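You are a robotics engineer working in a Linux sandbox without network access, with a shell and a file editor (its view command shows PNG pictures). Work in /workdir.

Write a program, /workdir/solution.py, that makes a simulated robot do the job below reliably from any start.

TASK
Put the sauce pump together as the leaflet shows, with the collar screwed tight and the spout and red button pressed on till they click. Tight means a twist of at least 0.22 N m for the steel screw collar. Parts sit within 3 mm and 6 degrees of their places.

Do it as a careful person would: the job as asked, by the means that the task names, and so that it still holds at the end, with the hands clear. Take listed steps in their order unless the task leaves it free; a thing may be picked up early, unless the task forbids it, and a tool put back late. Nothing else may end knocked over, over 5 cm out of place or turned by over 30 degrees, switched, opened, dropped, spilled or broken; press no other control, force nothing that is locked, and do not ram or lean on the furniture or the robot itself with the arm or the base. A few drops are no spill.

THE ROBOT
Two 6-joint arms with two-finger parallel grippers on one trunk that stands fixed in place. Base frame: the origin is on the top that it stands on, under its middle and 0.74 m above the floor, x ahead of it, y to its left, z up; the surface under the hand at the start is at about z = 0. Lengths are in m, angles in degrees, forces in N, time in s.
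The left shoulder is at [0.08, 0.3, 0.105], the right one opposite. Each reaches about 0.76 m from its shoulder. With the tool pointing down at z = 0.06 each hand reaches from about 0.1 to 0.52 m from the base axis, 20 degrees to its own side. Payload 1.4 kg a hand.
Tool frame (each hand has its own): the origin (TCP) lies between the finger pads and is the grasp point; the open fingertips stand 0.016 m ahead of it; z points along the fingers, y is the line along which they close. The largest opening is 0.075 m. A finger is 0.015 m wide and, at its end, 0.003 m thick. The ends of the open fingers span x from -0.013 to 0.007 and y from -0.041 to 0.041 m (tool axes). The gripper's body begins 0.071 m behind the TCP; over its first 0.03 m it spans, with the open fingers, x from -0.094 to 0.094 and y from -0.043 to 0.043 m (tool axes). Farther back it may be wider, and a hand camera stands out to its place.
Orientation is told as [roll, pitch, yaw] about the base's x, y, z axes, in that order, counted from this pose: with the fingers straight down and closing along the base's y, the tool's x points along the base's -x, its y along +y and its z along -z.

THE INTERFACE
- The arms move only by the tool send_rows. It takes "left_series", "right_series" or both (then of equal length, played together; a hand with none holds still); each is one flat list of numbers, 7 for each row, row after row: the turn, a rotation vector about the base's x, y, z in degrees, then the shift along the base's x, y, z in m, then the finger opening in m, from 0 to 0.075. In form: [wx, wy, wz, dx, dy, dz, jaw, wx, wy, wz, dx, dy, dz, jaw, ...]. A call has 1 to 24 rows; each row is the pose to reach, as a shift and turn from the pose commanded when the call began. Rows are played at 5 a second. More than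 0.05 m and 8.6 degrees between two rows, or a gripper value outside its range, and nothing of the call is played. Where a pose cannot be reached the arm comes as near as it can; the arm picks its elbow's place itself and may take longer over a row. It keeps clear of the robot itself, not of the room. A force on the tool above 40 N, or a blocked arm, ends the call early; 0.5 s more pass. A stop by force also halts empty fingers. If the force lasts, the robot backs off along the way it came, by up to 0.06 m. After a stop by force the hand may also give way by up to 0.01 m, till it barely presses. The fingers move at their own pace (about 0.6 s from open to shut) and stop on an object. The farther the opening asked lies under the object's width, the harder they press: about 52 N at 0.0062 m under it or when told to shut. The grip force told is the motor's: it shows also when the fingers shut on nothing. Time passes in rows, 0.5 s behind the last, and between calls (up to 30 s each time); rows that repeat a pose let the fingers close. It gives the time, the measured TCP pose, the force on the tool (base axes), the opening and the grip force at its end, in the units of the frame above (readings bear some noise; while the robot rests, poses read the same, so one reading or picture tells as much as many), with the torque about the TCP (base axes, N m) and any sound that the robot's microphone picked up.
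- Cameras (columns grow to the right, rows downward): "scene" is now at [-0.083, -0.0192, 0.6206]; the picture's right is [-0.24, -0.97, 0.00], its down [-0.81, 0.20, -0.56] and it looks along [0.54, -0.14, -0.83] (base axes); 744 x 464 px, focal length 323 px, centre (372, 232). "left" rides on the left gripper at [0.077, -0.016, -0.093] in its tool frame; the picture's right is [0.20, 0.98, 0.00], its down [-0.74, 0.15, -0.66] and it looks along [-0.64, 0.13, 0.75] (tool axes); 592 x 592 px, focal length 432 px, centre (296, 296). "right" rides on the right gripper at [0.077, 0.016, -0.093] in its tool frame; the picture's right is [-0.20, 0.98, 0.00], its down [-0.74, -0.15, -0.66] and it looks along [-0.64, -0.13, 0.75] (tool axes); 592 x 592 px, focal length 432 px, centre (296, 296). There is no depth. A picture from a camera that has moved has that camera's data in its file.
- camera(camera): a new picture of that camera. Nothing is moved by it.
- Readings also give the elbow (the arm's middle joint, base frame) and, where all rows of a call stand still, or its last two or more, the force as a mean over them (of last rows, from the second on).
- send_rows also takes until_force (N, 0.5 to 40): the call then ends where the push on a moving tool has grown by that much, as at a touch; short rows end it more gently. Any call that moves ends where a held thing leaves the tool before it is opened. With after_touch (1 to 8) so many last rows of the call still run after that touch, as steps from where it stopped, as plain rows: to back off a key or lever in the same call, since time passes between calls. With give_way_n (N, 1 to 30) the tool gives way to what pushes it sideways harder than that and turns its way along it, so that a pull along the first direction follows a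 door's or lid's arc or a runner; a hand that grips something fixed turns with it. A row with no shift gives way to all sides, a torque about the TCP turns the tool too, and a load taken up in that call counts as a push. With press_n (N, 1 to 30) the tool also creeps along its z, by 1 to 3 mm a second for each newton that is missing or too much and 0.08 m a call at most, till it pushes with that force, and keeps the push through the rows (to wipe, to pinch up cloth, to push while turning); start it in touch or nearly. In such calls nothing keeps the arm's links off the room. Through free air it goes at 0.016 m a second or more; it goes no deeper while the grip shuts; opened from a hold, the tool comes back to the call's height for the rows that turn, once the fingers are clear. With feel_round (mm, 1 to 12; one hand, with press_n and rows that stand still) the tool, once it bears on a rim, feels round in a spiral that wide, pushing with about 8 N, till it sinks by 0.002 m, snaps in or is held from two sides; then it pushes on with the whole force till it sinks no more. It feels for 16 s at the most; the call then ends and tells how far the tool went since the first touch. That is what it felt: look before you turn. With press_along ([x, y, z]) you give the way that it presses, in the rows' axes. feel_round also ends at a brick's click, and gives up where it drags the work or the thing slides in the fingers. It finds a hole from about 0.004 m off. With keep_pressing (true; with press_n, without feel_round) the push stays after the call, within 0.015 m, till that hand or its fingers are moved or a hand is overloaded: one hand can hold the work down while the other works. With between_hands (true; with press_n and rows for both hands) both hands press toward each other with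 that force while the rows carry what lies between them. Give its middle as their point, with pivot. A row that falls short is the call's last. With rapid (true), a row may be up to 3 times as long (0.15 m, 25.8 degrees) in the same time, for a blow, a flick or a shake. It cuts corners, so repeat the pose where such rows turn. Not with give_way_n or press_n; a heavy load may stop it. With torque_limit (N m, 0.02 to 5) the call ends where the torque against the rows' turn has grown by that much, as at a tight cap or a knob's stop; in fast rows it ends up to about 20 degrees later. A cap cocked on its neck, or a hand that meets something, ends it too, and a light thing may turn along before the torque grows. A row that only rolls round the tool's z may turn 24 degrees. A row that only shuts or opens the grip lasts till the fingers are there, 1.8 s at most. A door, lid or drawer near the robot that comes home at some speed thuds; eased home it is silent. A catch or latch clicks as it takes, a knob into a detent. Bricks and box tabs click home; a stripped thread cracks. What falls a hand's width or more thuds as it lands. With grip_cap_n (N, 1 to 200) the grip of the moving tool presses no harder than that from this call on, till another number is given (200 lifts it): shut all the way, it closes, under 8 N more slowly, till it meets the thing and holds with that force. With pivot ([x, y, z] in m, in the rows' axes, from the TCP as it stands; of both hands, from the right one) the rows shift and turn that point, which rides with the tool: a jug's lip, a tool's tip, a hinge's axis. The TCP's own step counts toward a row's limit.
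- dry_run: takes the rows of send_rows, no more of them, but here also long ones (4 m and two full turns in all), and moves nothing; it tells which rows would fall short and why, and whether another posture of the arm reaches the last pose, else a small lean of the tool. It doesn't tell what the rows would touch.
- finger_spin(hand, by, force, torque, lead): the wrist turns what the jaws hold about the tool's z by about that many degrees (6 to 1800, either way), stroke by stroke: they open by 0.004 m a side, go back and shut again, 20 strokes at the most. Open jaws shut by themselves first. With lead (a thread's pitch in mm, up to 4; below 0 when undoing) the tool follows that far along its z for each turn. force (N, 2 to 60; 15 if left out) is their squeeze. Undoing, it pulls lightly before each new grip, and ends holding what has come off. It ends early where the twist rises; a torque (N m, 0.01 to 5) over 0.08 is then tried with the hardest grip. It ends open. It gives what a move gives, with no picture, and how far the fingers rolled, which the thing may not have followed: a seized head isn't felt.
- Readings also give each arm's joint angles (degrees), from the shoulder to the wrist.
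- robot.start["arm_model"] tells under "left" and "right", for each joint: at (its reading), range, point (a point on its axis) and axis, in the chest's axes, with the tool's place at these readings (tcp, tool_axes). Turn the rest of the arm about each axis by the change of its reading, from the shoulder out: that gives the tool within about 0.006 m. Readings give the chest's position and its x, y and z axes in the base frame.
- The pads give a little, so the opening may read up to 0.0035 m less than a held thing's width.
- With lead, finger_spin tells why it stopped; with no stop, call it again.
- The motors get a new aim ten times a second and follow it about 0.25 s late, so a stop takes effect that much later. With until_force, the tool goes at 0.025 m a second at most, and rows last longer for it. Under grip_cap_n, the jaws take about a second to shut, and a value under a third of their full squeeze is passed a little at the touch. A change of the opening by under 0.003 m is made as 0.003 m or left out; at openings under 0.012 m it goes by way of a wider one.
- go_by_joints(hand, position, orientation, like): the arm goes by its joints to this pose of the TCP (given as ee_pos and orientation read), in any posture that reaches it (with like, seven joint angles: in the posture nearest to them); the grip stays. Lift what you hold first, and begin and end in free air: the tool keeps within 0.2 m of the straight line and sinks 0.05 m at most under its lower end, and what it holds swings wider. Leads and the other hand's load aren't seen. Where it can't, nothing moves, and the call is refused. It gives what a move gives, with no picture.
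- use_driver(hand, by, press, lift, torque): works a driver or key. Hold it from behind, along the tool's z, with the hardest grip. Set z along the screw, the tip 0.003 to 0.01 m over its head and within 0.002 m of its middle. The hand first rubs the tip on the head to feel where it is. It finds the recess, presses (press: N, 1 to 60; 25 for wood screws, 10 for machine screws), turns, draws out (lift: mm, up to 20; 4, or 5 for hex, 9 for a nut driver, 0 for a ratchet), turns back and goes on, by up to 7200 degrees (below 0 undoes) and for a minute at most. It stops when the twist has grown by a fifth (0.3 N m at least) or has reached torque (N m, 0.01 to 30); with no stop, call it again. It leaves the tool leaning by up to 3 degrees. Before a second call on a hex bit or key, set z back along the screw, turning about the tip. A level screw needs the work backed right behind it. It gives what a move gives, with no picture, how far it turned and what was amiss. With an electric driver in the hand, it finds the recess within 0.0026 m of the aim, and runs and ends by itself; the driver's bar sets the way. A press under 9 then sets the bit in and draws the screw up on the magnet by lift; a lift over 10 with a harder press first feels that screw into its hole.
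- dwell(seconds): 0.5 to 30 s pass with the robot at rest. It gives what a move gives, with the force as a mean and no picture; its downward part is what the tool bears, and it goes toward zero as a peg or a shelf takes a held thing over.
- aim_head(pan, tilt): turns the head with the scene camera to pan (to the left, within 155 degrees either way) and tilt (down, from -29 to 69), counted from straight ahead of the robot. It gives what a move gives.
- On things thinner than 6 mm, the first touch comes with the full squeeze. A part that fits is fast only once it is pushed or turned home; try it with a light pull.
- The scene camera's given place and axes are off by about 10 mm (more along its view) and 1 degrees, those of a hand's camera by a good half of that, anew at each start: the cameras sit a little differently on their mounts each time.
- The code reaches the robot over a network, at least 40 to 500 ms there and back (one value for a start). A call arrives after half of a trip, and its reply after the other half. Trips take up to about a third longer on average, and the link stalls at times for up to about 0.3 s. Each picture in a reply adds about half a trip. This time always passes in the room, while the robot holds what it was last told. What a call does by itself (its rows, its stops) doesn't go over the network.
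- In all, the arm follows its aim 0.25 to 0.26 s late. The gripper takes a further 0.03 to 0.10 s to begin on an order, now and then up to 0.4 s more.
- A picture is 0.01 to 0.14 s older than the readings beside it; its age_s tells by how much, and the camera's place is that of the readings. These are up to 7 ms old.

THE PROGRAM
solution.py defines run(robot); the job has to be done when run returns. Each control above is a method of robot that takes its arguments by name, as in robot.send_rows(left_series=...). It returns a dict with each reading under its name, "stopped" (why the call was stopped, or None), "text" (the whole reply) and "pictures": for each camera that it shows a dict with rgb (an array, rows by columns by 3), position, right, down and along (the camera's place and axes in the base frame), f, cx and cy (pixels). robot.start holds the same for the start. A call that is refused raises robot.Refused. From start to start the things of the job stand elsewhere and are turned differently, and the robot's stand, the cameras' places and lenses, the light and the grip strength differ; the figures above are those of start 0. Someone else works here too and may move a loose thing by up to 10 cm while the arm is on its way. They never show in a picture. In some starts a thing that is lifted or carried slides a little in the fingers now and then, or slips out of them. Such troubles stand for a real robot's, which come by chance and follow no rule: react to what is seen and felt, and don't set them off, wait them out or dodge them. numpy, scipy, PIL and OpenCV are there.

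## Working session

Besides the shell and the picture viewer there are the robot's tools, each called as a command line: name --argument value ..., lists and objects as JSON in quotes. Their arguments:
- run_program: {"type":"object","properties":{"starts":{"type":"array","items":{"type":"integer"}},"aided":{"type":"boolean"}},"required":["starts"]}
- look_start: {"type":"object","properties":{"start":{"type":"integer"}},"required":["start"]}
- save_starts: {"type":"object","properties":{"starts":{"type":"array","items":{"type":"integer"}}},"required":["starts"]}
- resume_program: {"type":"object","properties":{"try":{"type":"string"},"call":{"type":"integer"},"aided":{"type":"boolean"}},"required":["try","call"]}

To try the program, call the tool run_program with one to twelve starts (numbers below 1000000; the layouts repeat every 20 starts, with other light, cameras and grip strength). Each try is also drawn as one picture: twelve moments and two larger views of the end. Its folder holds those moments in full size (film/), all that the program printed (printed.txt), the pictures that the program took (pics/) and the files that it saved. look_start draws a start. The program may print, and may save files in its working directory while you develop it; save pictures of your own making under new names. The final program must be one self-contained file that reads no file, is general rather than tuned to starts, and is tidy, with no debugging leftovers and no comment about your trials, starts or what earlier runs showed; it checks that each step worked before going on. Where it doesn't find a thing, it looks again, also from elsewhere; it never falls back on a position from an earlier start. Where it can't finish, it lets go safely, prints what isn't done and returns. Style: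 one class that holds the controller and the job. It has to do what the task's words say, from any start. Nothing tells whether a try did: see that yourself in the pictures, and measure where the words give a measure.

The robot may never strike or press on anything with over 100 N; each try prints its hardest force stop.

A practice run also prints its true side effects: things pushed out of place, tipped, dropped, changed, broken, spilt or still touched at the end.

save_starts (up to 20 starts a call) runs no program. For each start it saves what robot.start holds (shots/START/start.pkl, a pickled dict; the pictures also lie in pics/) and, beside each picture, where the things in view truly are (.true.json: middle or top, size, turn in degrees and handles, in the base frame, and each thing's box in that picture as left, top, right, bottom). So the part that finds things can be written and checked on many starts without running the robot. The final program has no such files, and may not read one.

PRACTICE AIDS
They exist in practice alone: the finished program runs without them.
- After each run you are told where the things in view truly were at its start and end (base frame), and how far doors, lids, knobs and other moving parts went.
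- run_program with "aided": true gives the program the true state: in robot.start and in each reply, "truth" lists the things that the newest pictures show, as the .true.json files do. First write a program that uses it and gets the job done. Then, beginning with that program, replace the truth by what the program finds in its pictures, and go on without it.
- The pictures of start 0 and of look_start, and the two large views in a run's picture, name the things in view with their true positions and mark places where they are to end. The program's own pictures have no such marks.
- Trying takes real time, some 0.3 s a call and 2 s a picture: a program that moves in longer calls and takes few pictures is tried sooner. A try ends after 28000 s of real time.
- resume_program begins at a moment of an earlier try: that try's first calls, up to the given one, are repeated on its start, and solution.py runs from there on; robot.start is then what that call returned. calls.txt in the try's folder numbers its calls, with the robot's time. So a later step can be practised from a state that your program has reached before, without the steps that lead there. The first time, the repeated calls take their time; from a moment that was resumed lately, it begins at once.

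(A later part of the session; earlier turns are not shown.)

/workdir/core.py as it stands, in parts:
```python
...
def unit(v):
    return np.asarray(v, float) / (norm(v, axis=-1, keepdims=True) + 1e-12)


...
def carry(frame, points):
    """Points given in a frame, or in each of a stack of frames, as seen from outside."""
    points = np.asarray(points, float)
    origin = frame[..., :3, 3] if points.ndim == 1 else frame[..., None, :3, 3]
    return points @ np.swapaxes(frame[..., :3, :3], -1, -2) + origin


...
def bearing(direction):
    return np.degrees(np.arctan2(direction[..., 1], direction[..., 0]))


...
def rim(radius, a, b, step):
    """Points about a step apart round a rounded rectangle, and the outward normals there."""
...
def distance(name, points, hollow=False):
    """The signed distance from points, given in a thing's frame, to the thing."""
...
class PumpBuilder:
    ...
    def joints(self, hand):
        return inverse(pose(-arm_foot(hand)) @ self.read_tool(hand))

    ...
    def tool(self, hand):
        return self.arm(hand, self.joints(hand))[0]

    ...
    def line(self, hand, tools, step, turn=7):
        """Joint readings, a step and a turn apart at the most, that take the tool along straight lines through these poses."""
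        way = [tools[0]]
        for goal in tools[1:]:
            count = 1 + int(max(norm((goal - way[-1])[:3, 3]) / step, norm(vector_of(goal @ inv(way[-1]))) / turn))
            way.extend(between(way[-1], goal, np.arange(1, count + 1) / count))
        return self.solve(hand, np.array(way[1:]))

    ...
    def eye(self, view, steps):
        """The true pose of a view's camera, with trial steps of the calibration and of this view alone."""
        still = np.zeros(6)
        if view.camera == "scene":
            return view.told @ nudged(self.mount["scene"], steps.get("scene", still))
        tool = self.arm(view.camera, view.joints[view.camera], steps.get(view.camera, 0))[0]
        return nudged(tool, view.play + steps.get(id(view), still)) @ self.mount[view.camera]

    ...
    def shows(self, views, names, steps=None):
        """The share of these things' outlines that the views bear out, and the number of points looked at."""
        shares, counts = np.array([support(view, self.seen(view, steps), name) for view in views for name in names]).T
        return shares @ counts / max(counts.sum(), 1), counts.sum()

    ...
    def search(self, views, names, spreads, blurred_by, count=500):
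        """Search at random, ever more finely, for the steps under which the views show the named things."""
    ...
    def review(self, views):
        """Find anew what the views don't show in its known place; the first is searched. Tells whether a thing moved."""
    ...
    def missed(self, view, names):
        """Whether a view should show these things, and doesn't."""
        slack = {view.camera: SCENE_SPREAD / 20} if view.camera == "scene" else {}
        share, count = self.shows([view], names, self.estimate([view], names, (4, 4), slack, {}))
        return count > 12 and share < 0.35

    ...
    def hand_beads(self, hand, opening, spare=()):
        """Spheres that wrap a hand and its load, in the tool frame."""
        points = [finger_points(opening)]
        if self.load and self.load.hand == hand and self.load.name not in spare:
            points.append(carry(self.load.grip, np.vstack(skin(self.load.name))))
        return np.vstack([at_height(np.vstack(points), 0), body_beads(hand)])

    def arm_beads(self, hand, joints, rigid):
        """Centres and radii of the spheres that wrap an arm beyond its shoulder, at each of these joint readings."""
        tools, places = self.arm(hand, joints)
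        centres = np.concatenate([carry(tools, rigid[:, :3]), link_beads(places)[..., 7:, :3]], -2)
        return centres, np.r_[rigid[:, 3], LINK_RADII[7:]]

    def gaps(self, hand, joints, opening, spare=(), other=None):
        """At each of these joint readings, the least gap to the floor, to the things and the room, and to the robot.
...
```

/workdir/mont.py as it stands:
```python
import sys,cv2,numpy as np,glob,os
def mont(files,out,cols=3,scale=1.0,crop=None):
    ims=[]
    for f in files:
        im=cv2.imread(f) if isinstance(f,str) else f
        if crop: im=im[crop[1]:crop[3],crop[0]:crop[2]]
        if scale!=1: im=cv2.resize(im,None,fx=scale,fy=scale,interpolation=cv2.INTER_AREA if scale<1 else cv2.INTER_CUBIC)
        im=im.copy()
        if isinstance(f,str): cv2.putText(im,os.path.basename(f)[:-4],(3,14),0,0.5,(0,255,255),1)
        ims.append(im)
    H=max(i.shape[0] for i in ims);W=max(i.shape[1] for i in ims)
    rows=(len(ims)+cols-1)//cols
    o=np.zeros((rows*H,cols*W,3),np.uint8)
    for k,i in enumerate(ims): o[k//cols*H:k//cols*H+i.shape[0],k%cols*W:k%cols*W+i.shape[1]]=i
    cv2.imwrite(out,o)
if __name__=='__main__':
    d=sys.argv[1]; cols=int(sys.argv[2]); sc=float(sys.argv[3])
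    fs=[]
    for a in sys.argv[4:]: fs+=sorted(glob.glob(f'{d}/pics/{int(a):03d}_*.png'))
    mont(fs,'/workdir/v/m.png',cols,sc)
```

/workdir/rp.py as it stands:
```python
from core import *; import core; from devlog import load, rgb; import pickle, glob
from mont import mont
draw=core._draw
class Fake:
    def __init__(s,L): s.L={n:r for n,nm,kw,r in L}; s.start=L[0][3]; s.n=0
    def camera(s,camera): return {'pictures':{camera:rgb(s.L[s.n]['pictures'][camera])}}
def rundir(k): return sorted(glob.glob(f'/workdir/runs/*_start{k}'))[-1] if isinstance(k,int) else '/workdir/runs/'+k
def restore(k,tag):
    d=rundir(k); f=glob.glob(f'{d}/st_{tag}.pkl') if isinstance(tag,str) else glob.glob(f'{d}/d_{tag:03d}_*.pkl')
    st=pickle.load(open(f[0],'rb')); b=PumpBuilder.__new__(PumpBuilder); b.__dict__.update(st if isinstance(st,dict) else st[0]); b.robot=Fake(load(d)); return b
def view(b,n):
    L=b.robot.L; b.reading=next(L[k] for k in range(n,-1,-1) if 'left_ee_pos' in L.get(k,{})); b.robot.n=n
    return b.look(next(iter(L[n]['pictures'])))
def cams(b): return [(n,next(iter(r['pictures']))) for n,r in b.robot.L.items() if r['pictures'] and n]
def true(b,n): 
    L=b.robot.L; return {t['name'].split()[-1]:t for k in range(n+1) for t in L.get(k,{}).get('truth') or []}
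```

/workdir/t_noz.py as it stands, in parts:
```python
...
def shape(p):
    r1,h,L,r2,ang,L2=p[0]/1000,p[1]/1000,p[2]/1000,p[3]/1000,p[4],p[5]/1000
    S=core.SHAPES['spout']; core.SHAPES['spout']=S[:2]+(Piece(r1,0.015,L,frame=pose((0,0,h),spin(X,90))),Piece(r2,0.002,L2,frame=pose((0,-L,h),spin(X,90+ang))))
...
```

```bash
cd /workdir && python3 - <<'E'
import glob,re
for d in sorted(glob.glob('runs/03[0-4]*')):
    try: T=open(d+'/dev.txt').read().split('\n')
    except: continue
    cur=None; out={}
    for l in T:
        m=re.search(r'\] take (\w+)',l)
        if m: cur=m.group(1)
        m=re.search(r'lower \[\s*\S+\s+\S+\s+(\S+?)\s*\]',l)
        if m and cur: out.setdefault(cur,[]).append(m.group(1).rstrip('.'))
    print(d[5:],' | '.join(k[:3]+' '+' '.join(v) for k,v in out.items() if k!='ball'))
E
for s in 3 6 8 11 15 17 18 19; do echo == $s; grep -E "steps|align|TRUE (jar|lid|collar|spout|button)" runs/034_start$s/dev.txt | cut -c1-130| sed 's/  */ /g; s/^\[[^]]*\]//' | tr '\n' ';'; echo; done
```

```text
030_start10 lid 105.4 105.2 | bar 129.9 51.3 | spr 138 121.1 | pis 140.5 119.8 | col 168.7 134.9
030_start12 lid 111 105 105 | bar 129.2 52.2 | spr 136.4 122.8 | pis 137.4 119.7 | col 167.6 148.9 169.2 137.6 | spo 189.5 | but 213.3
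030_start2 lid 103.9 103.9 | bar 127.7 51.4 | spr 138 122.4 | pis 137.4 119.5 | col 168.6 136
031_start0 lid 104.9 104.9 | bar 130.9 53.3 | spr 137 116.3 | pis 137.5 120.3 | col 166.2 148.3 166.8 148 167.1 135.1
031_start1 lid 105.6 105.6 | bar 129.4 50.2 | spr 139.7 121.5 | pis 137.1 119.7 | col 168.8 135.4
031_start13 lid 104.6 104.6 | bar 127.3 48.8 | spr 136.3 125.8 | pis 139.6 121.8 | col 168.4 135.5 | spo 187 | but 213.5
031_start4 lid 110.6 110.9 104.9 104.9 | bar 126.2 49.5 | spr 134.1 121.8 | pis 138.6 119.7 | col 165.8 148.6 167.7 136.3 | spo 189.1 | but 210.2
031_start5 lid 113.7 111.6 104.6 104.7 | bar 129.1 50.7 | spr 135.8 121.2 | pis 135.5 119.9 | col 169.2 135.4
031_start9 lid 105.8 105.7 | bar 130.5 50.8 | spr 142.2 136.7 122.5 | pis 140.2 119.6 | col 168.1 135.2
032_start13 
034_start11 lid 112.6 106.8 105.6 106 | bar 131 52.3 | spr 137.9 121 | pis 136 119.6 | col 167.5 135.4 | spo 190.1 | but 213.2
034_start15 lid 111.5 111.1 105.8 105.7 | bar 129.6 52.5 | spr 136.7 119.9 | pis 136 119.9 | col 167.5 135.7 | spo 188.7 | but 214.7 215 220.9 213.8
034_start16 lid 107.3 111 113.1 107.5 111.5 107.3 105.6 105.3 | bar 130.3 48.1
034_start17 lid 106.2 106 | bar 129.4 48.7 | spr 134.4 121.9 | pis 135.6 119 | col 167.6 136.1 | spo 188 | but 214.2 214.3 220.4 213.8
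034_start18 lid 104.7 104.6 | bar 130 51.4 | spr 138.8 128 | pis 136.8 119.6 | col 169.6 136.2 | spo 188.9 | but 212.9
034_start19 lid 106.1 106.6 | bar 129.9 51.7 | spr 137.6 123.2 | pis 136.1 119.5 | col 167.4 148.3 153.1 148.1 152.6 136 | spo 188.2 | but 212.5
034_start3 lid 104.7 103.9 | bar 128.7 51.3 | spr 134.7 122.2 | pis 138.3 119.7 | col 167.2 136.5 | spo 189.3 | but 214.6 215 213.5
034_start6 lid 112 110.1 111.5 110.9 104.5 104.3 | bar 128.2 50.6 | spr 135.3 121.5 | pis 136.6 118.8 | col 168.8 135.4 | spo 186.4 | but 212.9
034_start7 lid 113.2 105.6 105.6 | bar 129.6 52.5 | spr 137.2 116.8 | pis 137.9 119.7 | col 165.9 137.5
034_start8 lid 106.7 109.4 112 104.9 104.9 | bar 128.7 50.7 | spr 140.3 121.1 | pis 135.9 119.4 | col 167.1 135.2 | spo 187.4 | but 212
== 3
 steps [33. 44. 39.]; align -1.8 0.39 [ -1.4 -3. 184.1]; TRUE jar [0.265, -0.021, 0.068] yaw -3.0 tilt 0 [0.012, 0.124]; TRUE lid [0.265, -0.021, 0.133] yaw 175.0 tilt 0 [0.116, 0.15]; TRUE collar [0.265, -0.021, 0.15] yaw -81.0 tilt 0 [0.137, 0.163]; TRUE spout [0.262, -0.052, 0.213] yaw -5.0 tilt 0 [0.196, 0.23]; TRUE button [0.265, -0.021, 0.23] yaw -135.0 tilt 0 [0.222, 0.237];
== 6
 steps [28. 67. 43.]; align -0.5 0.85 [ 1. -0.1 184.7]; TRUE jar [0.278, 0.007, 0.068] yaw 148.0 tilt 0 [0.012, 0.124]; TRUE lid [0.278, 0.007, 0.133] yaw 146.0 tilt 0 [0.116, 0.15]; TRUE collar [0.278, 0.007, 0.15] yaw -26.0 tilt 0 [0.137, 0.163]; TRUE spout [0.296, 0.032, 0.213] yaw 145.0 tilt 0 [0.196, 0.23]; TRUE button [0.278, 0.007, 0.23] yaw -147.0 tilt 0 [0.222, 0.237];
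== 8
 steps [17. 38. 43.]; align 2.1 0.83 [ -0.5 -0.8 184.8]; TRUE jar [0.362, -0.11, 0.068] yaw -9.0 tilt 0 [0.012, 0.124]; TRUE lid [0.362, -0.11, 0.133] yaw 169.0 tilt 0 [0.116, 0.15]; TRUE collar [0.362, -0.11, 0.15] yaw 151.0 tilt 0 [0.137, 0.163]; TRUE spout [0.357, -0.14, 0.213] yaw -9.0 tilt 0 [0.196, 0.23]; TRUE button [0.362, -0.11, 0.23] yaw 87.0 tilt 0 [0.222, 0.237];
== 11
 steps [22. 22.]; steps [30. 40. 41.]; align -0.6 0.86 [ -0.3 0.8 184.8]; TRUE jar [0.268, -0.066, 0.068] yaw 82.0 tilt 0 [0.012, 0.124]; TRUE lid [0.268, -0.066, 0.133] yaw 80.0 tilt 0 [0.116, 0.15]; TRUE collar [0.268, -0.066, 0.15] yaw 86.0 tilt 0 [0.137, 0.163]; TRUE spout [0.299, -0.073, 0.213] yaw 78.0 tilt 0 [0.196, 0.23]; TRUE button [0.268, -0.067, 0.23] yaw -93.0 tilt 0 [0.222, 0.237];
== 15
 steps [35. 55. 58.]; align 1.4 0.78 [ 0.2 -1.4 186.7]; TRUE jar [0.249, -0.022, 0.068] yaw -18.0 tilt 0 [0.012, 0.124]; TRUE lid [0.249, -0.022, 0.133] yaw 160.0 tilt 0 [0.116, 0.15]; TRUE collar [0.249, -0.022, 0.15] yaw -51.0 tilt 0 [0.137, 0.163]; TRUE spout [0.24, -0.052, 0.213] yaw -18.0 tilt 0 [0.196, 0.23]; TRUE button [0.25, -0.022, 0.23] yaw 125.0 tilt 0 [0.222, 0.237];
== 17
 steps [19. 44. 33. 42. 48.]; align -1.1 0.7 [ 0.7 1.1 186. ]; TRUE jar [0.257, 0.007, 0.068] yaw -4.0 tilt 0 [0.012, 0.124]; TRUE lid [0.257, 0.007, 0.133] yaw -6.0 tilt 0 [0.116, 0.15]; TRUE collar [0.257, 0.007, 0.15] yaw 103.0 tilt 0 [0.137, 0.163]; TRUE spout [0.253, -0.023, 0.213] yaw -7.0 tilt 0 [0.196, 0.23]; TRUE button [0.256, 0.008, 0.23] yaw -36.0 tilt 0 [0.222, 0.237];
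== 18
 steps [23.]; steps [24. 42. 40.]; align 0.0 0.76 [ 0.6 -1. 184.6]; TRUE jar [0.322, -0.019, 0.068] yaw -106.0 tilt 0 [0.012, 0.124]; TRUE lid [0.322, -0.018, 0.133] yaw -108.0 tilt 0 [0.116, 0.15]; TRUE collar [0.322, -0.018, 0.15] yaw -148.0 tilt 0 [0.137, 0.163]; TRUE spout [0.293, -0.009, 0.213] yaw -108.0 tilt 0 [0.196, 0.23]; TRUE button [0.322, -0.019, 0.23] yaw 108.0 tilt 0 [0.222, 0.237];
== 19
 steps [2.]; steps [22. 25. 41. 39.]; align 1.9 0.79 [ -0.2 0.1 184.3]; TRUE jar [0.281, -0.067, 0.068] yaw 28.0 tilt 0 [0.012, 0.124]; TRUE lid [0.281, -0.067, 0.133] yaw -154.0 tilt 0 [0.116, 0.15]; TRUE collar [0.281, -0.067, 0.15] yaw -145.0 tilt 0 [0.137, 0.163]; TRUE spout [0.296, -0.095, 0.213] yaw 28.0 tilt 0 [0.196, 0.23]; TRUE button [0.282, -0.067, 0.23] yaw 163.0 tilt 0 [0.222, 0.237];
```

```bash
cd /workdir && sed -n '/MARK lid/,/MARK barrel/p' runs/034_start19/dev.txt | grep -v sight | cut -c1-170 | sed 's/  */ /g'; echo; sed -n '/MARK spout/,/MARK button/p' runs/034_start8/dev.txt | grep -v sight| cut -c1-170 | sed 's/  */ /g'; echo; grep -E "find|TROUBLE|take" runs/034_start6/dev.txt | cut -c1-100| sed 's/  */ /g' | tr '\n' ';'
```

```text
[64 121s] MARK lid wall 309 cpu 71 mem 675
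[64 121s] take barrel left 0.17 lean 105 [38.6 14. ]
[68 129s] seen 0.64 [-0.5 -0.4 0. ] [ 0.1 -0.1 0. 0.1 0.3 0. 1.1 0.7 -1.2]
[71 134s] shut tcp [109.1 62.8 30.1] F [0.1 0.7 1.5] T [ 1. -5. 2.] w 36.5 g 60 | 
[75 143s] down tcp [288.1 143.4 42.1] F [ 0.1 -0.8 2.5] T [7. 7. 2.] w 36.5 g 60 | 
[76 144s] relaxed tcp [288.5 143.2 42.6] F [ 1. -0. -0.8] T [ 2. 3. -2.] w 36.5 g 60 | 
[78 148s] take barrel left 0.45 lean 35 [31.6 16. ]
[81 153s] find rest (0, 0.34)
[81 153s] seen 0.46 [ 3.1 -4. 0. ] [ 0.1 -0.3 -0. -0. 0. -0.2 1.4 -0. -2.2]
[81 153s] find barrel (-10, 0.27)
[81 153s] find barrel (16, 0.54)
[81 153s] take barrel left 0.75 lean 85 False
[84 160s] find barrel (6, 0.57)
[84 160s] take barrel left 0.42 lean 115 [27.1 16. ]
[87 166s] take barrel left 0.75 lean 85 False
[90 170s] find barrel (7, 0.63)
[90 170s] take barrel left 0.77 lean 75 False
[93 177s] find barrel (19, 0.77)
[93 177s] TROUBLE barrel the barrel doesn't show clearly
[93 177s] MARK trouble_93 wall 397 cpu 90 mem 675
[95 185s] take barrel left 0.7 lean 95 False
[98 189s] seen 0.51 [-1.4 -0.8 -0. ] [ 0.4 -0.1 -0.2 -0.2 -0. 0.2 4.1 -1.1 0.5]
[98 189s] find barrel (48, 0.55)
[101 195s] shut tcp [390.6 141.8 39.1] F [-0.4 0.3 0.5] T [-3. -1. -2.] w 29.0 g 60 | 
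[103 198s] TROUBLE barrel the left hand missed the barrel
[103 198s] MARK trouble_103 wall 419 cpu 92 mem 675
[105 201s] take barrel left 0.64 lean 95 False
[108 205s] seen 0.54 [-1.1 -2.2 0. ] [ 0.1 -0.3 -0.2 -0.3 -0.4 0.3 4.2 1.7 0.2]
[108 205s] find barrel (53, 0.57)
[112 212s] shut tcp [387.8 138.2 41.4] F [ 1.2 -0.4 0.2] T [ 3. 3. -5.] w 29.0 g 60 | 
[114 215s] TROUBLE barrel the left hand missed the barrel
[114 215s] MARK trouble_114 wall 440 cpu 94 mem 675
[116 218s] take barrel left 0.7 lean 95 False
[119 222s] seen 0.52 [-0.7 2. 0. ] [ 0.7 -0. -0.2 -0.2 0.5 -0.2 1.5 -3.1 0.8]
[119 222s] find barrel (36, 0.49)
[122 228s] shut tcp [387.3 141.6 37.1] F [1.1 0.2 0.1] T [1. 1. 1.] w 28.8 g 60 | 
[124 231s] TROUBLE barrel the left hand missed the barrel
[124 231s] MARK trouble_124 wall 459 cpu 96 mem 675
[126 234s] find barrel (35, 0.86)
[126 234s] take barrel left 0.42 lean 45 [29. 12.5]
[129 243s] seen 0.8 [-1. -0. 0.] [ 0. -0.4 -0.1 -0.1 -0.2 -0.1 2.8 -0. -2.1]
[133 250s] shut tcp [286.3 171.2 40.3] F [ 0.1 -0.2 0.3] T [-1. -2. -3.] w 36.7 g 60 | 
[137 258s] down tcp [239.7 216.1 41.5] F [0.2 0.1 2.7] T [1. 3. 2.] w 36.7 g 60 | 
[138 259s] relaxed tcp [239. 215. 42.1] F [ 0.7 0.6 -0.6] T [ 3. 3. -2.] w 36.7 g 60 | 
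[140 262s] take barrel left 0.63 lean 55 False
[144 270s] seen 0.7 [ 4. -2.4 0. ] [ 0.2 -0.2 -0.2 -0.2 -0. 0. 1. 0.1 -1.3]
[147 276s] shut tcp [238.9 214.6 40.4] F [-0.1 0.4 0.3] T [ 3. -2. 1.] w 36.1 g 60 | 
[150 286s] watch right 0.96 50.0 50.0 0.27 0.94
[165 303s] lower [ -1. 0.8 129.9][0. 0.4] tcp [276.3 -57.6 250.9] F [-0.7 1.2 -0.2] T [8. 2. 1.] w 36.1 g 60 | 
[166 308s] lower [-1.2 0.5 51.7][-0. 0.5] tcp [276.1 -57.9 172.6] F [0.6 0. 0.1] T [3. 3. 1.] w 36.1 g 60 | 
[170 311s] inspect barrel 0.63 217.0 [ 0.5 -1.4 41.3] 1.0 label 0.03
[170 311s] MARK barrel wall 592 cpu 109 mem 675

[538 895s] MARK spout wall 1817 cpu 147 mem 659
[538 895s] take button right 0.91 lean 40 False
[542 906s] seen 0.92 [ 1.7 -3.3 0. ] [ 0.1 0.2 0. -0. -0.2 0.3 -4.2 0.1 -2.8]
[550 917s] shut tcp [281.8 -22.2 33.1] F [-7.8 4. 14.1] T [-101. -98. -40.] w 69.7 g 0 | 
[552 919s] TROUBLE button the right hand missed the button
[552 919s] MARK trouble_552 wall 1861 cpu 150 mem 659
[554 925s] take button right 0.9 lean 45 False
[557 930s] take button right 0.92 lean 40 False
[560 934s] seen 0.91 [ 4.4 -0.6 0. ] [-0.1 -0. 0. -0. -0.3 0.3 -2. -0.6 -2.9]
[569 945s] shut tcp [281.7 -28. 33.3] F [-8.8 -0.3 9.5] T [-37. -86. -31.] w 38.6 g 53 | 
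[571 950s] watch left 0.99 -60.0 50.0 0.3 1.0
[582 963s] lower [ 0.4 0.6 212. ][-0.6 -0.4] tcp [ 360.9 -112.2 247.5] F [-0.4 0.7 2.1] T [-2. 2. -4.] w 38.6 g 53 | 
[583 965s] push 6 [ -1. -0.8 210.7] tcp [ 359.4 -113.4 246.2] F [0.3 0.2 7.1] T [-2. 1. 6.] w 38.6 g 53 | 
[584 966s] push 12 [ -2.4 -2.3 208.1] tcp [ 358. -114.3 243.7] F [-0.1 -0.1 12.2] T [-2. -7. 3.] w 38.6 g 53 | heard: snap
[587 970s] MARK button wall 1966 cpu 157 mem 659

[26 32s] find lid (103, 0.8);[26 32s] find jar (68, 0.6);[26 32s] find lid (721, 0.83);[26 32s] find jar (588, 0.71);[26 32s] find button (74, 0.8);[26 32s] find piston (364, 0.91);[26 32s] find spout (61, 0.53);[26 32s] find barrel (187, 0.75);[26 32s] find collar (91, 0.73);[26 32s] find rest (101, 0.88);[26 32s] find spring (46, 0.67);[26 32s] take jar left 0.43 lean 50 [23.1 4.3];[29 68s] find jar (70, 0.71);[29 68s] take jar left 0.52 lean 30 [28.2 0.4];[32 84s] find barrel (6, 0.43);[47 113s] find jar (115, 0.78);[47 113s] take lid left 0.95 lean 25 False;[50 118s] find piston (0, 0.0);[114 195s] TROUBLE lid the lid won't go into its place;[118 204s] find piston (0, 0.0);[140 230s] take barrel left 0.94 lean 45 False;[152 254s] find piston (0, 0.0);[164 272s] take ball left 0.96 lean 25 False;[186 304s] take spring left 0.99 lean 35 False;[210 341s] take piston right 0.83 lean 45 False;[240 384s] take collar right 0.87 lean 35 False;[389 721s] take spout right 0.92 lean 30 False;[392 727s] find spout (19, 0.44);[392 727s] find spout (2, 0.38);[394 734s] find spout (-25, 0.14);[396 740s] find spout (0, 0.0);[398 743s] find spout (-44, 0.03);[400 747s] find spout (-23, 0.17);[402 752s] find spout (0, 0.0);[404 756s] find spout (-7, 0.0);[406 759s] find spout (0, 0.0);[408 762s] find spout (0, 0.0);[410 766s] find spout (-20, 0.26);[412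 772s] find spout (-17, 0.25);[415 781s] find spout (-34, 0.22);[417 785s] find spout (0, 0.0);[419 790s] find spout (0, 0.0);[421 794s] find spout (0, 0.0);[423 797s] find spout (0, 0.0);[425 801s] find spout (0, 0.0);[427 804s] find spout (0, 0.0);[429 807s] find spout (0, 0.0);[431 810s] find spout (-22, 0.16);[432 815s] TROUBLE spout the spout can't be found;[434 815s] find spout (47, 0.77);[434 815s] take spout right 0.92 lean 30 False;[437 823s] find spout (26, 0.48);[472 866s] take button left 0.92 lean 35 False;
```

```bash
cd /workdir && export OMP_NUM_THREADS=1 OPENBLAS_NUM_THREADS=1 && python3 - <<'E'
from rp import *
g=lambda p:cv2.imread(glob.glob(p)[0])
ims=[g('runs/034_start19/d_081_*.jpg'),g('runs/034_start19/d_098_*.jpg')]
b=restore('034_start19',81); ims.append(draw(b,view(b,81),sc=1)[:,76:668])
for n in (76,81,98,126): print(n,true(b,n).get('barrel'))
ims+=[g('runs/034_start8/d_542_*.jpg')]
b=restore('034_start8',542); ims.append(draw(b,view(b,542),sc=1)[:,76:668]); print(true(b,542)['button'],true(b,550)['button'],b.things['button'][:3,3])
ims=[cv2.resize(i,(592,592)) if i.shape[0]!=592 else i for i in ims]
b=restore('034_start6','collar'); ims.append(draw(b,view(b,391),sc=1)); print(true(b,391)['spout'],b.things['spout'][:3,3],bearing(b.things['spout'][:3,0]))
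mont(ims,'v/m.png',3,1.0)
E
```

```text
76 {'name': 'white pump barrel', 'centre': [0.335, 0.138, 0.03], 'size': [0.038, 0.038, 0.105], 'yaw': -111.0, 'tilt': 88, 'foot_top_z': [0.008, 0.052]}
81 {'name': 'white pump barrel', 'centre': [0.335, 0.142, 0.029], 'size': [0.038, 0.038, 0.105], 'yaw': -97.0, 'tilt': 88, 'foot_top_z': [0.003, 0.055]}
98 {'name': 'white pump barrel', 'centre': [0.335, 0.142, 0.029], 'size': [0.038, 0.038, 0.105], 'yaw': -97.0, 'tilt': 88, 'foot_top_z': [0.003, 0.055]}
126 {'name': 'white pump barrel', 'centre': [0.336, 0.167, 0.029], 'size': [0.038, 0.038, 0.105], 'yaw': -94.0, 'tilt': 88, 'foot_top_z': [0.004, 0.054]}
{'name': 'red push button', 'centre': [0.285, -0.028, 0.02], 'size': [0.04, 0.04, 0.015], 'yaw': 41.0, 'tilt': 0, 'foot_top_z': [0.012, 0.027]} {'name': 'red push button', 'centre': [0.286, -0.028, 0.02], 'size': [0.04, 0.04, 0.015], 'yaw': 41.0, 'tilt': 0, 'foot_top_z': [0.012, 0.027]} [ 0.3 -0.   0. ]
{'name': 'black pump spout', 'centre': [0.281, -0.368, 0.029], 'size': [0.032, 0.094, 0.034], 'yaw': 5.0, 'tilt': 0, 'foot_top_z': [0.012, 0.046]} [ 0.3 -0.3  0. ] 5.261181236693772
```

View /workdir/v/m.png

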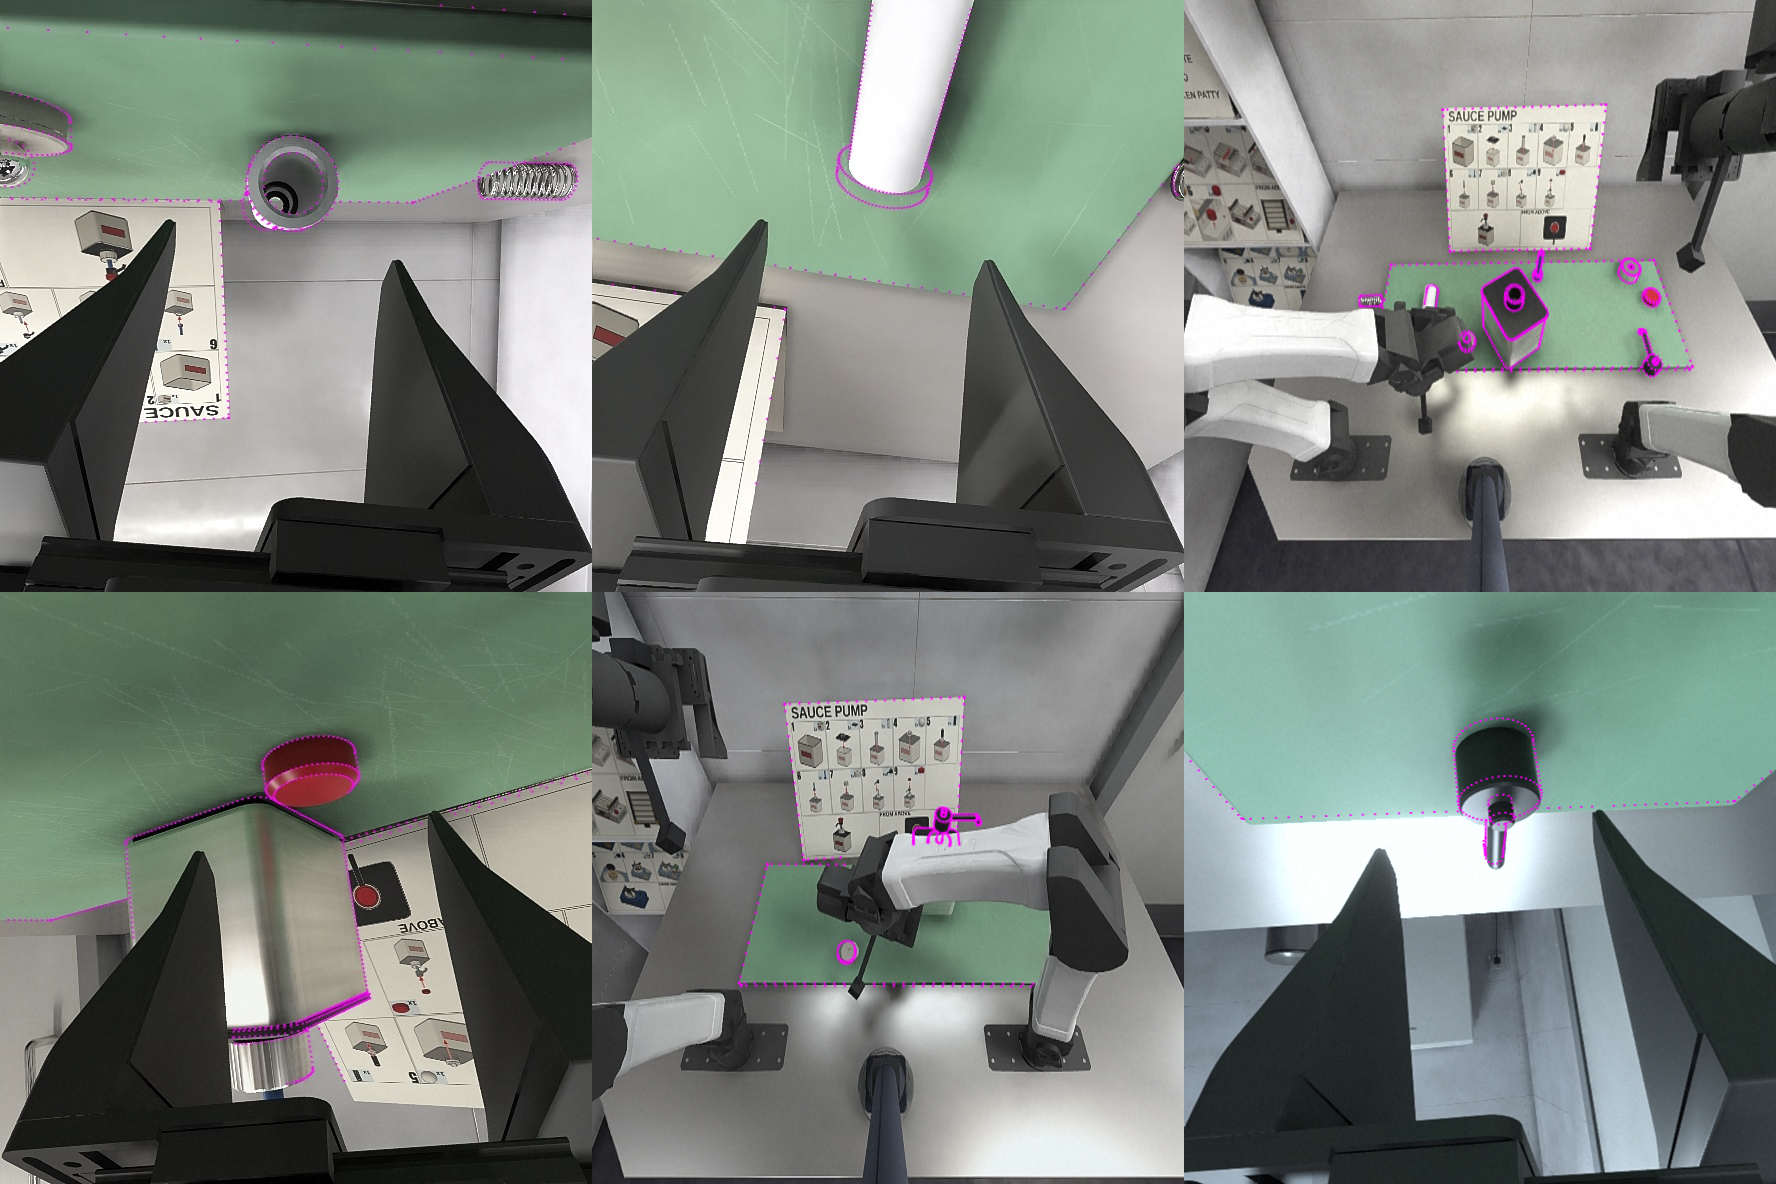

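```bash
cd /workdir && export OMP_NUM_THREADS=1 OPENBLAS_NUM_THREADS=1 && python3 - <<'E'
import glob,re
out={}
for d in sorted(glob.glob('runs/0[23]*')):
    try: T=open(d+'/dev.txt').read().split('\n')
    except: continue
    for l in T:
        m=re.search(r'\] take (\w+)',l)
        if m: cur=m.group(1)
        m=re.search(r'\] seen (\S+)',l)
        if m: out.setdefault(cur,[]).append(float(m.group(1)))
for k,v in out.items(): print(k,len(v),sorted(v)[:12])
from rp import *
b=restore('034_start8',542); L=b.robot.L
for n in list(range(542,551))+list(range(560,570)):
    r=L[n]
    if 'right_ee_pos' not in r: continue
    b.reading=r; j=b.joints('right')
    rigid=b.hand_beads('right',0.07); c,ra=b.arm_beads('right',j,rigid)
    o={}
    for name in b.things.keys()-{'board','button'}:
        dd=distance(name,carry(inv(b.things[name]),c))-ra; 
        if dd.min()<0.03: o[name]=(round(dd.min()*1000),int(dd.argmin()-len(rigid)))
    print(n,b.tool('right')[:3,3]*1000,r['right_contact_force'],r['right_wrist_torque'],o,b.gaps('right',j[None],0.07,('button',)).T*1000,j)
print(true(b,542)['spout'],true(b,550)['spout'],true(b,550)['jar'],true(b,570)['jar'])
E
```

```text
collar 26 [0.05, 0.09, 0.72, 0.75, 0.76, 0.76, 0.77, 0.78, 0.78, 0.78, 0.78, 0.8]
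spout 22 [0.41, 0.45, 0.71, 0.72, 0.75, 0.75, 0.77, 0.77, 0.79, 0.8, 0.84, 0.84]
button 14 [0.86, 0.88, 0.9, 0.91, 0.91, 0.92, 0.92, 0.92, 0.93, 0.93, 0.93, 0.94]
lid 23 [0.61, 0.67, 0.7, 0.74, 0.75, 0.76, 0.76, 0.77, 0.77, 0.79, 0.8, 0.8]
barrel 28 [0.46, 0.51, 0.52, 0.54, 0.64, 0.66, 0.7, 0.7, 0.71, 0.73, 0.74, 0.74]
ball 20 [0.55, 0.7, 0.75, 0.77, 0.77, 0.78, 0.78, 0.78, 0.81, 0.81, 0.81, 0.82]
spring 23 [0.09, 0.44, 0.46, 0.67, 0.67, 0.73, 0.76, 0.77, 0.8, 0.85, 0.87, 0.92]
piston 21 [0.8, 0.81, 0.84, 0.85, 0.85, 0.87, 0.87, 0.87, 0.88, 0.89, 0.9, 0.9]
jar 10 [0.74, 0.78, 0.8, 0.84, 0.85, 0.85, 0.86, 0.87, 0.91, 0.93]
543 [269.5 -21.2  37. ] [-0.2, 1.7, 1.2] [-0.09, -0.09, -0.03] {'lid': (22, -165), 'jar': (22, -173)} [[ 8.6 21.7 59.4]] [ 63.1  16.2  18.6  50.6 -38.4  81.9]
544 [271.8 -22.   35. ] [-5.6, 3.0, 5.4] [-0.37, -0.51, -0.25] {'lid': (20, -133), 'jar': (20, -173)} [[ 6.6 19.8 60.2]] [ 63.   16.3  19.1  49.6 -38.9  81.2]
545 [272.3 -21.8  34.9] [-5.8, 2.1, 7.0] [-0.5, -0.68, -0.3] {'lid': (20, -133), 'jar': (20, -173)} [[ 6.6 19.7 60.7]] [ 63.   16.1  19.4  49.1 -39.1  81.3]
546 [272.6 -21.9  34.6] [-9.1, 3.0, 8.6] [-0.58, -0.97, -0.41] {'lid': (19, -133), 'jar': (19, -173)} [[ 6.3 19.3 60.9]] [ 63.   16.2  19.4  49.  -39.1  81.2]
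547 [273.  -21.8  34.2] [-11.9, 4.8, 11.3] [-0.81, -1.24, -0.54] {'lid': (19, -133), 'jar': (19, -173)} [[ 5.9 18.7 61.2]] [ 62.9  16.3  19.4  48.9 -39.   81.1]
548 [273.3 -21.8  33.8] [-13.3, 4.2, 13.4] [-0.95, -1.41, -0.61] {'lid': (18, -133), 'jar': (19, -173)} [[ 5.5 18.4 61.5]] [ 62.8  16.3  19.5  48.7 -39.   81.1]
549 [281.4 -21.6  34. ] [-9.9, 2.7, 12.8] [-0.91, -1.04, -0.42] {'lid': (12, -133), 'jar': (12, -173)} [[ 5.1 11.6 70.1]] [ 61.7  16.5  19.2  47.6 -38.9  80.4]
550 [281.8 -22.2  33.1] [-7.8, 4.0, 14.1] [-1.01, -0.98, -0.4] {'lid': (12, -133), 'jar': (11, -188)} [[ 4.4 11.1 69.4]] [ 61.9  16.5  19.7  46.9 -39.6  80.1]
561 [267.6 -24.4  38.8] [-0.6, -0.2, 0.4] [-0.02, -0.03, 0.0] {'lid': (16, -165), 'jar': (17, -173)} [[10.4 16.3 45.8]] [ 62.7  10.7  25.5  40.9 -36.6  69.1]
562 [270.6 -25.1  35.2] [-5.4, -0.3, 3.9] [-0.13, -0.37, -0.19] {'lid': (13, -165), 'jar': (13, -173)} [[ 6.7 12.9 47.7]] [ 62.2  11.2  25.8  39.8 -36.4  68. ]
563 [270.8 -25.2  34.9] [-4.8, -0.7, 5.3] [-0.17, -0.6, -0.3] {'lid': (13, -133), 'jar': (13, -173)} [[ 6.3 12.6 47.8]] [ 62.1  11.3  25.8  39.8 -36.4  67.9]
564 [272.4 -25.4  34.3] [-7.1, 0.1, 6.2] [-0.22, -0.77, -0.37] {'lid': (12, -165), 'jar': (12, -173)} [[ 5.7 12.  48.5]] [ 62.2  11.3  26.1  39.  -37.1  67.4]
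565 [272.8 -25.1  34.1] [-8.5, -0.7, 8.0] [-0.27, -0.79, -0.34] {'lid': (12, -133), 'jar': (12, -173)} [[ 5.6 11.8 48.7]] [ 62.2  11.4  26.2  38.8 -37.1  67.3]
566 [274.  -23.4  34.3] [-9.3, 0.2, 7.3] [-0.41, -0.92, -0.38] {'lid': (11, -133), 'jar': (11, -176)} [[ 6.1 11.  50.2]] [ 62.1  11.6  25.9  38.6 -37.   67.5]
567 [274.6 -22.4  34. ] [-8.9, 0.6, 8.4] [-0.39, -1.16, -0.49] {'lid': (11, -133), 'jar': (11, -176)} [[ 5.7 10.6 50.8]] [ 62.1  11.7  25.8  38.3 -37.   67.4]
568 [274.5 -22.4  34. ] [-9.8, 1.3, 9.3] [-0.53, -1.14, -0.43] {'lid': (11, -133), 'jar': (11, -176)} [[ 5.7 10.6 50.9]] [ 62.   11.8  25.6  38.6 -36.8  67.4]
569 [278.1 -28.   33.4] [-8.2, -1.3, 8.3] [-0.37, -0.86, -0.31] {'lid': (6, -165), 'jar': (6, -173)} [[ 4.8  6.3 55. ]] [ 61.   11.8  25.6  39.2 -36.8  67.6]
{'name': 'black pump spout', 'centre': [0.349, -0.143, 0.213], 'size': [0.032, 0.094, 0.034], 'yaw': -1.0, 'tilt': 0, 'foot_top_z': [0.196, 0.23]} {'name': 'black pump spout', 'centre': [0.356, -0.145, 0.213], 'size': [0.032, 0.094, 0.034], 'yaw': -3.0, 'tilt': 0, 'foot_top_z': [0.196, 0.23]} {'name': 'steel pump jar', 'centre': [0.358, -0.114, 0.068], 'size': [0.12, 0.1, 0.112], 'yaw': -4.0, 'tilt': 0, 'foot_top_z': [0.012, 0.124]} {'name': 'steel pump jar', 'centre': [0.362, -0.11, 0.068], 'size': [0.12, 0.1, 0.112], 'yaw': -9.0, 'tilt': 0, 'foot_top_z': [0.012, 0.124]}
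```

```bash
cd /workdir && export OMP_NUM_THREADS=1 OPENBLAS_NUM_THREADS=1 && python3 - <<'E'
from rp import *
b=restore('034_start8',542); L=b.robot.L
for n in (544,545,546,547,548,562,563,564,565,566,567,568):
    r=L[n]; b.reading=r; T=b.tool('right'); F=np.array(r['right_contact_force']); M=np.array(r['right_wrist_torque'])
    r0=np.cross(F,M)/(F@F); line=T[:3,3]+r0+np.linspace(-.2,.2,401)[:,None]*unit(F)
    if n>560: b.things=restore('034_start8',560).things
    dd=distance('lid',carry(inv(b.things['lid']),line)); k=np.abs(line[:,2]-0.128).argmin()
    corner=carry(b.things['lid'],rim(0.014,0.048,0.038,0.002)[0]@np.eye(3)[:2]+[0,0,0.0118]); c=corner[cdist(corner,line).min(1).argmin()]
    print(n,'line@lid',carry(inv(T),line[k])*1000,'nearest rim',carry(inv(T),c)*1000,(cdist(corner,line).min()*1000).round(1),'F tool',F@T[:3,:3], (T[:3,:3].T@Z*100).round())
print(b.things['jar'][:3,3]*1000,bearing(b.things['jar'][:3,0]),restore('034_start8',542).things['jar'][:3,3]*1000,true(b,542)['jar'],true(b,560)['jar'])
E
```

```text
544 line@lid [-61.4 -30.4 -70.1] nearest rim [-85.  -34.2 -49. ] 20.0 F tool [ 1.3  0.9 -8.2] [-65.  -0. -76.]
545 line@lid [-86.  -40.4 -49.4] nearest rim [-85.6 -40.4 -48.7] 0.5 F tool [ 0.1  0.1 -9.3] [-65.   0. -76.]
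546 line@lid [-79.9 -35.8 -54.2] nearest rim [-84.9 -36.4 -49.7] 4.4 F tool [  1.7  -0.2 -12.8] [-65.   0. -76.]
547 line@lid [-76.7 -35.6 -57.5] nearest rim [-84.9 -36.6 -50.3] 7.1 F tool [  2.4   0.6 -16.9] [-65.   0. -76.]
548 line@lid [-80.4 -38.9 -55.2] nearest rim [-85.2 -38.7 -50.6] 4.4 F tool [  1.9  -0.5 -19.2] [-65.   0. -76.]
562 line@lid [-38.7 -43.7 -88. ] nearest rim [-88.2 -37.1 -46.5] 38.3 F tool [ 1.6 -1.2 -6.4] [-64.  -0. -77.]
563 line@lid [-88.5 -45.4 -47.5] nearest rim [-88.4 -45.5 -46.6] 0.3 F tool [ 0.2 -1.5 -7. ] [-64.  -1. -77.]
564 line@lid [-78.6 -41.9 -56.1] nearest rim [-87.6 -39.9 -47.3] 7.7 F tool [ 1.3 -1.1 -9.3] [-65.  -1. -76.]
565 line@lid [-65.1 -41.2 -67. ] nearest rim [-87.7 -38.  -47.5] 20.6 F tool [  1.1  -2.1 -11.4] [-65.  -1. -76.]
566 line@lid [-71.7 -44.1 -62.2] nearest rim [-87.  -41.4 -48.2] 12.3 F tool [  2.3  -1.4 -11.5] [-65.  -0. -76.]
567 line@lid [-95.7 -42.  -42.4] nearest rim [-86.9 -42.2 -48.7] 8.0 F tool [  1.3  -0.9 -12.2] [-65.   0. -76.]
568 line@lid [-84.2 -40.8 -51.7] nearest rim [-87.  -40.1 -48.8] 2.5 F tool [  1.5  -0.3 -13.5] [-65.   0. -76.]
[ 359.7 -113.6   12. ] -4.078093679916009 [ 349.9 -110.7   12. ] {'name': 'steel pump jar', 'centre': [0.35, -0.111, 0.068], 'size': [0.12, 0.1, 0.112], 'yaw': -2.0, 'tilt': 0, 'foot_top_z': [0.012, 0.124]} {'name': 'steel pump jar', 'centre': [0.358, -0.114, 0.068], 'size': [0.12, 0.1, 0.112], 'yaw': -4.0, 'tilt': 0, 'foot_top_z': [0.012, 0.124]}
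```

```bash
cd /workdir && export OMP_NUM_THREADS=1 OPENBLAS_NUM_THREADS=1 && python3 - <<'E'
from rp import *
b=restore('034_start8','lid'); ims=[]
for n in (134,137,140,143):
    v=view(b,n); print(n,b.things['jar'][:3,3]*1000,bearing(b.things['jar'][:3,0]),true(b,n)['jar']['centre'],true(b,n)['jar']['yaw'],b.shows([v],b.built),b.missed(v,b.built)); ims.append(draw(b,v,sc=2,cover=True)[200:800,400:1200]); print(b.review([v]))
print(b.things['jar'][:3,3]*1000)
mont(ims,'v/m.png',2,1.0)
E
```

```text
134 [ 351.2 -113.4   12. ] 0.9692084215592854 [0.351, -0.112, 0.068] 0.0 (0.0, 37.0) True
True
137 [381.6 -47.   12. ] -1.737695912533284 [0.351, -0.112, 0.068] 0.0 (0.12957591680848216, 66.0) True
True
140 [344.5 -31.9  12. ] 14.48608887381825 [0.351, -0.112, 0.068] 0.0 (0.4275816346030535, 11.0) False
False
143 [344.5 -31.9  12. ] 14.48608887381825 [0.351, -0.112, 0.068] 0.0 (0.4128280788109384, 12.0) False
False
[344.5 -31.9  12. ]
```

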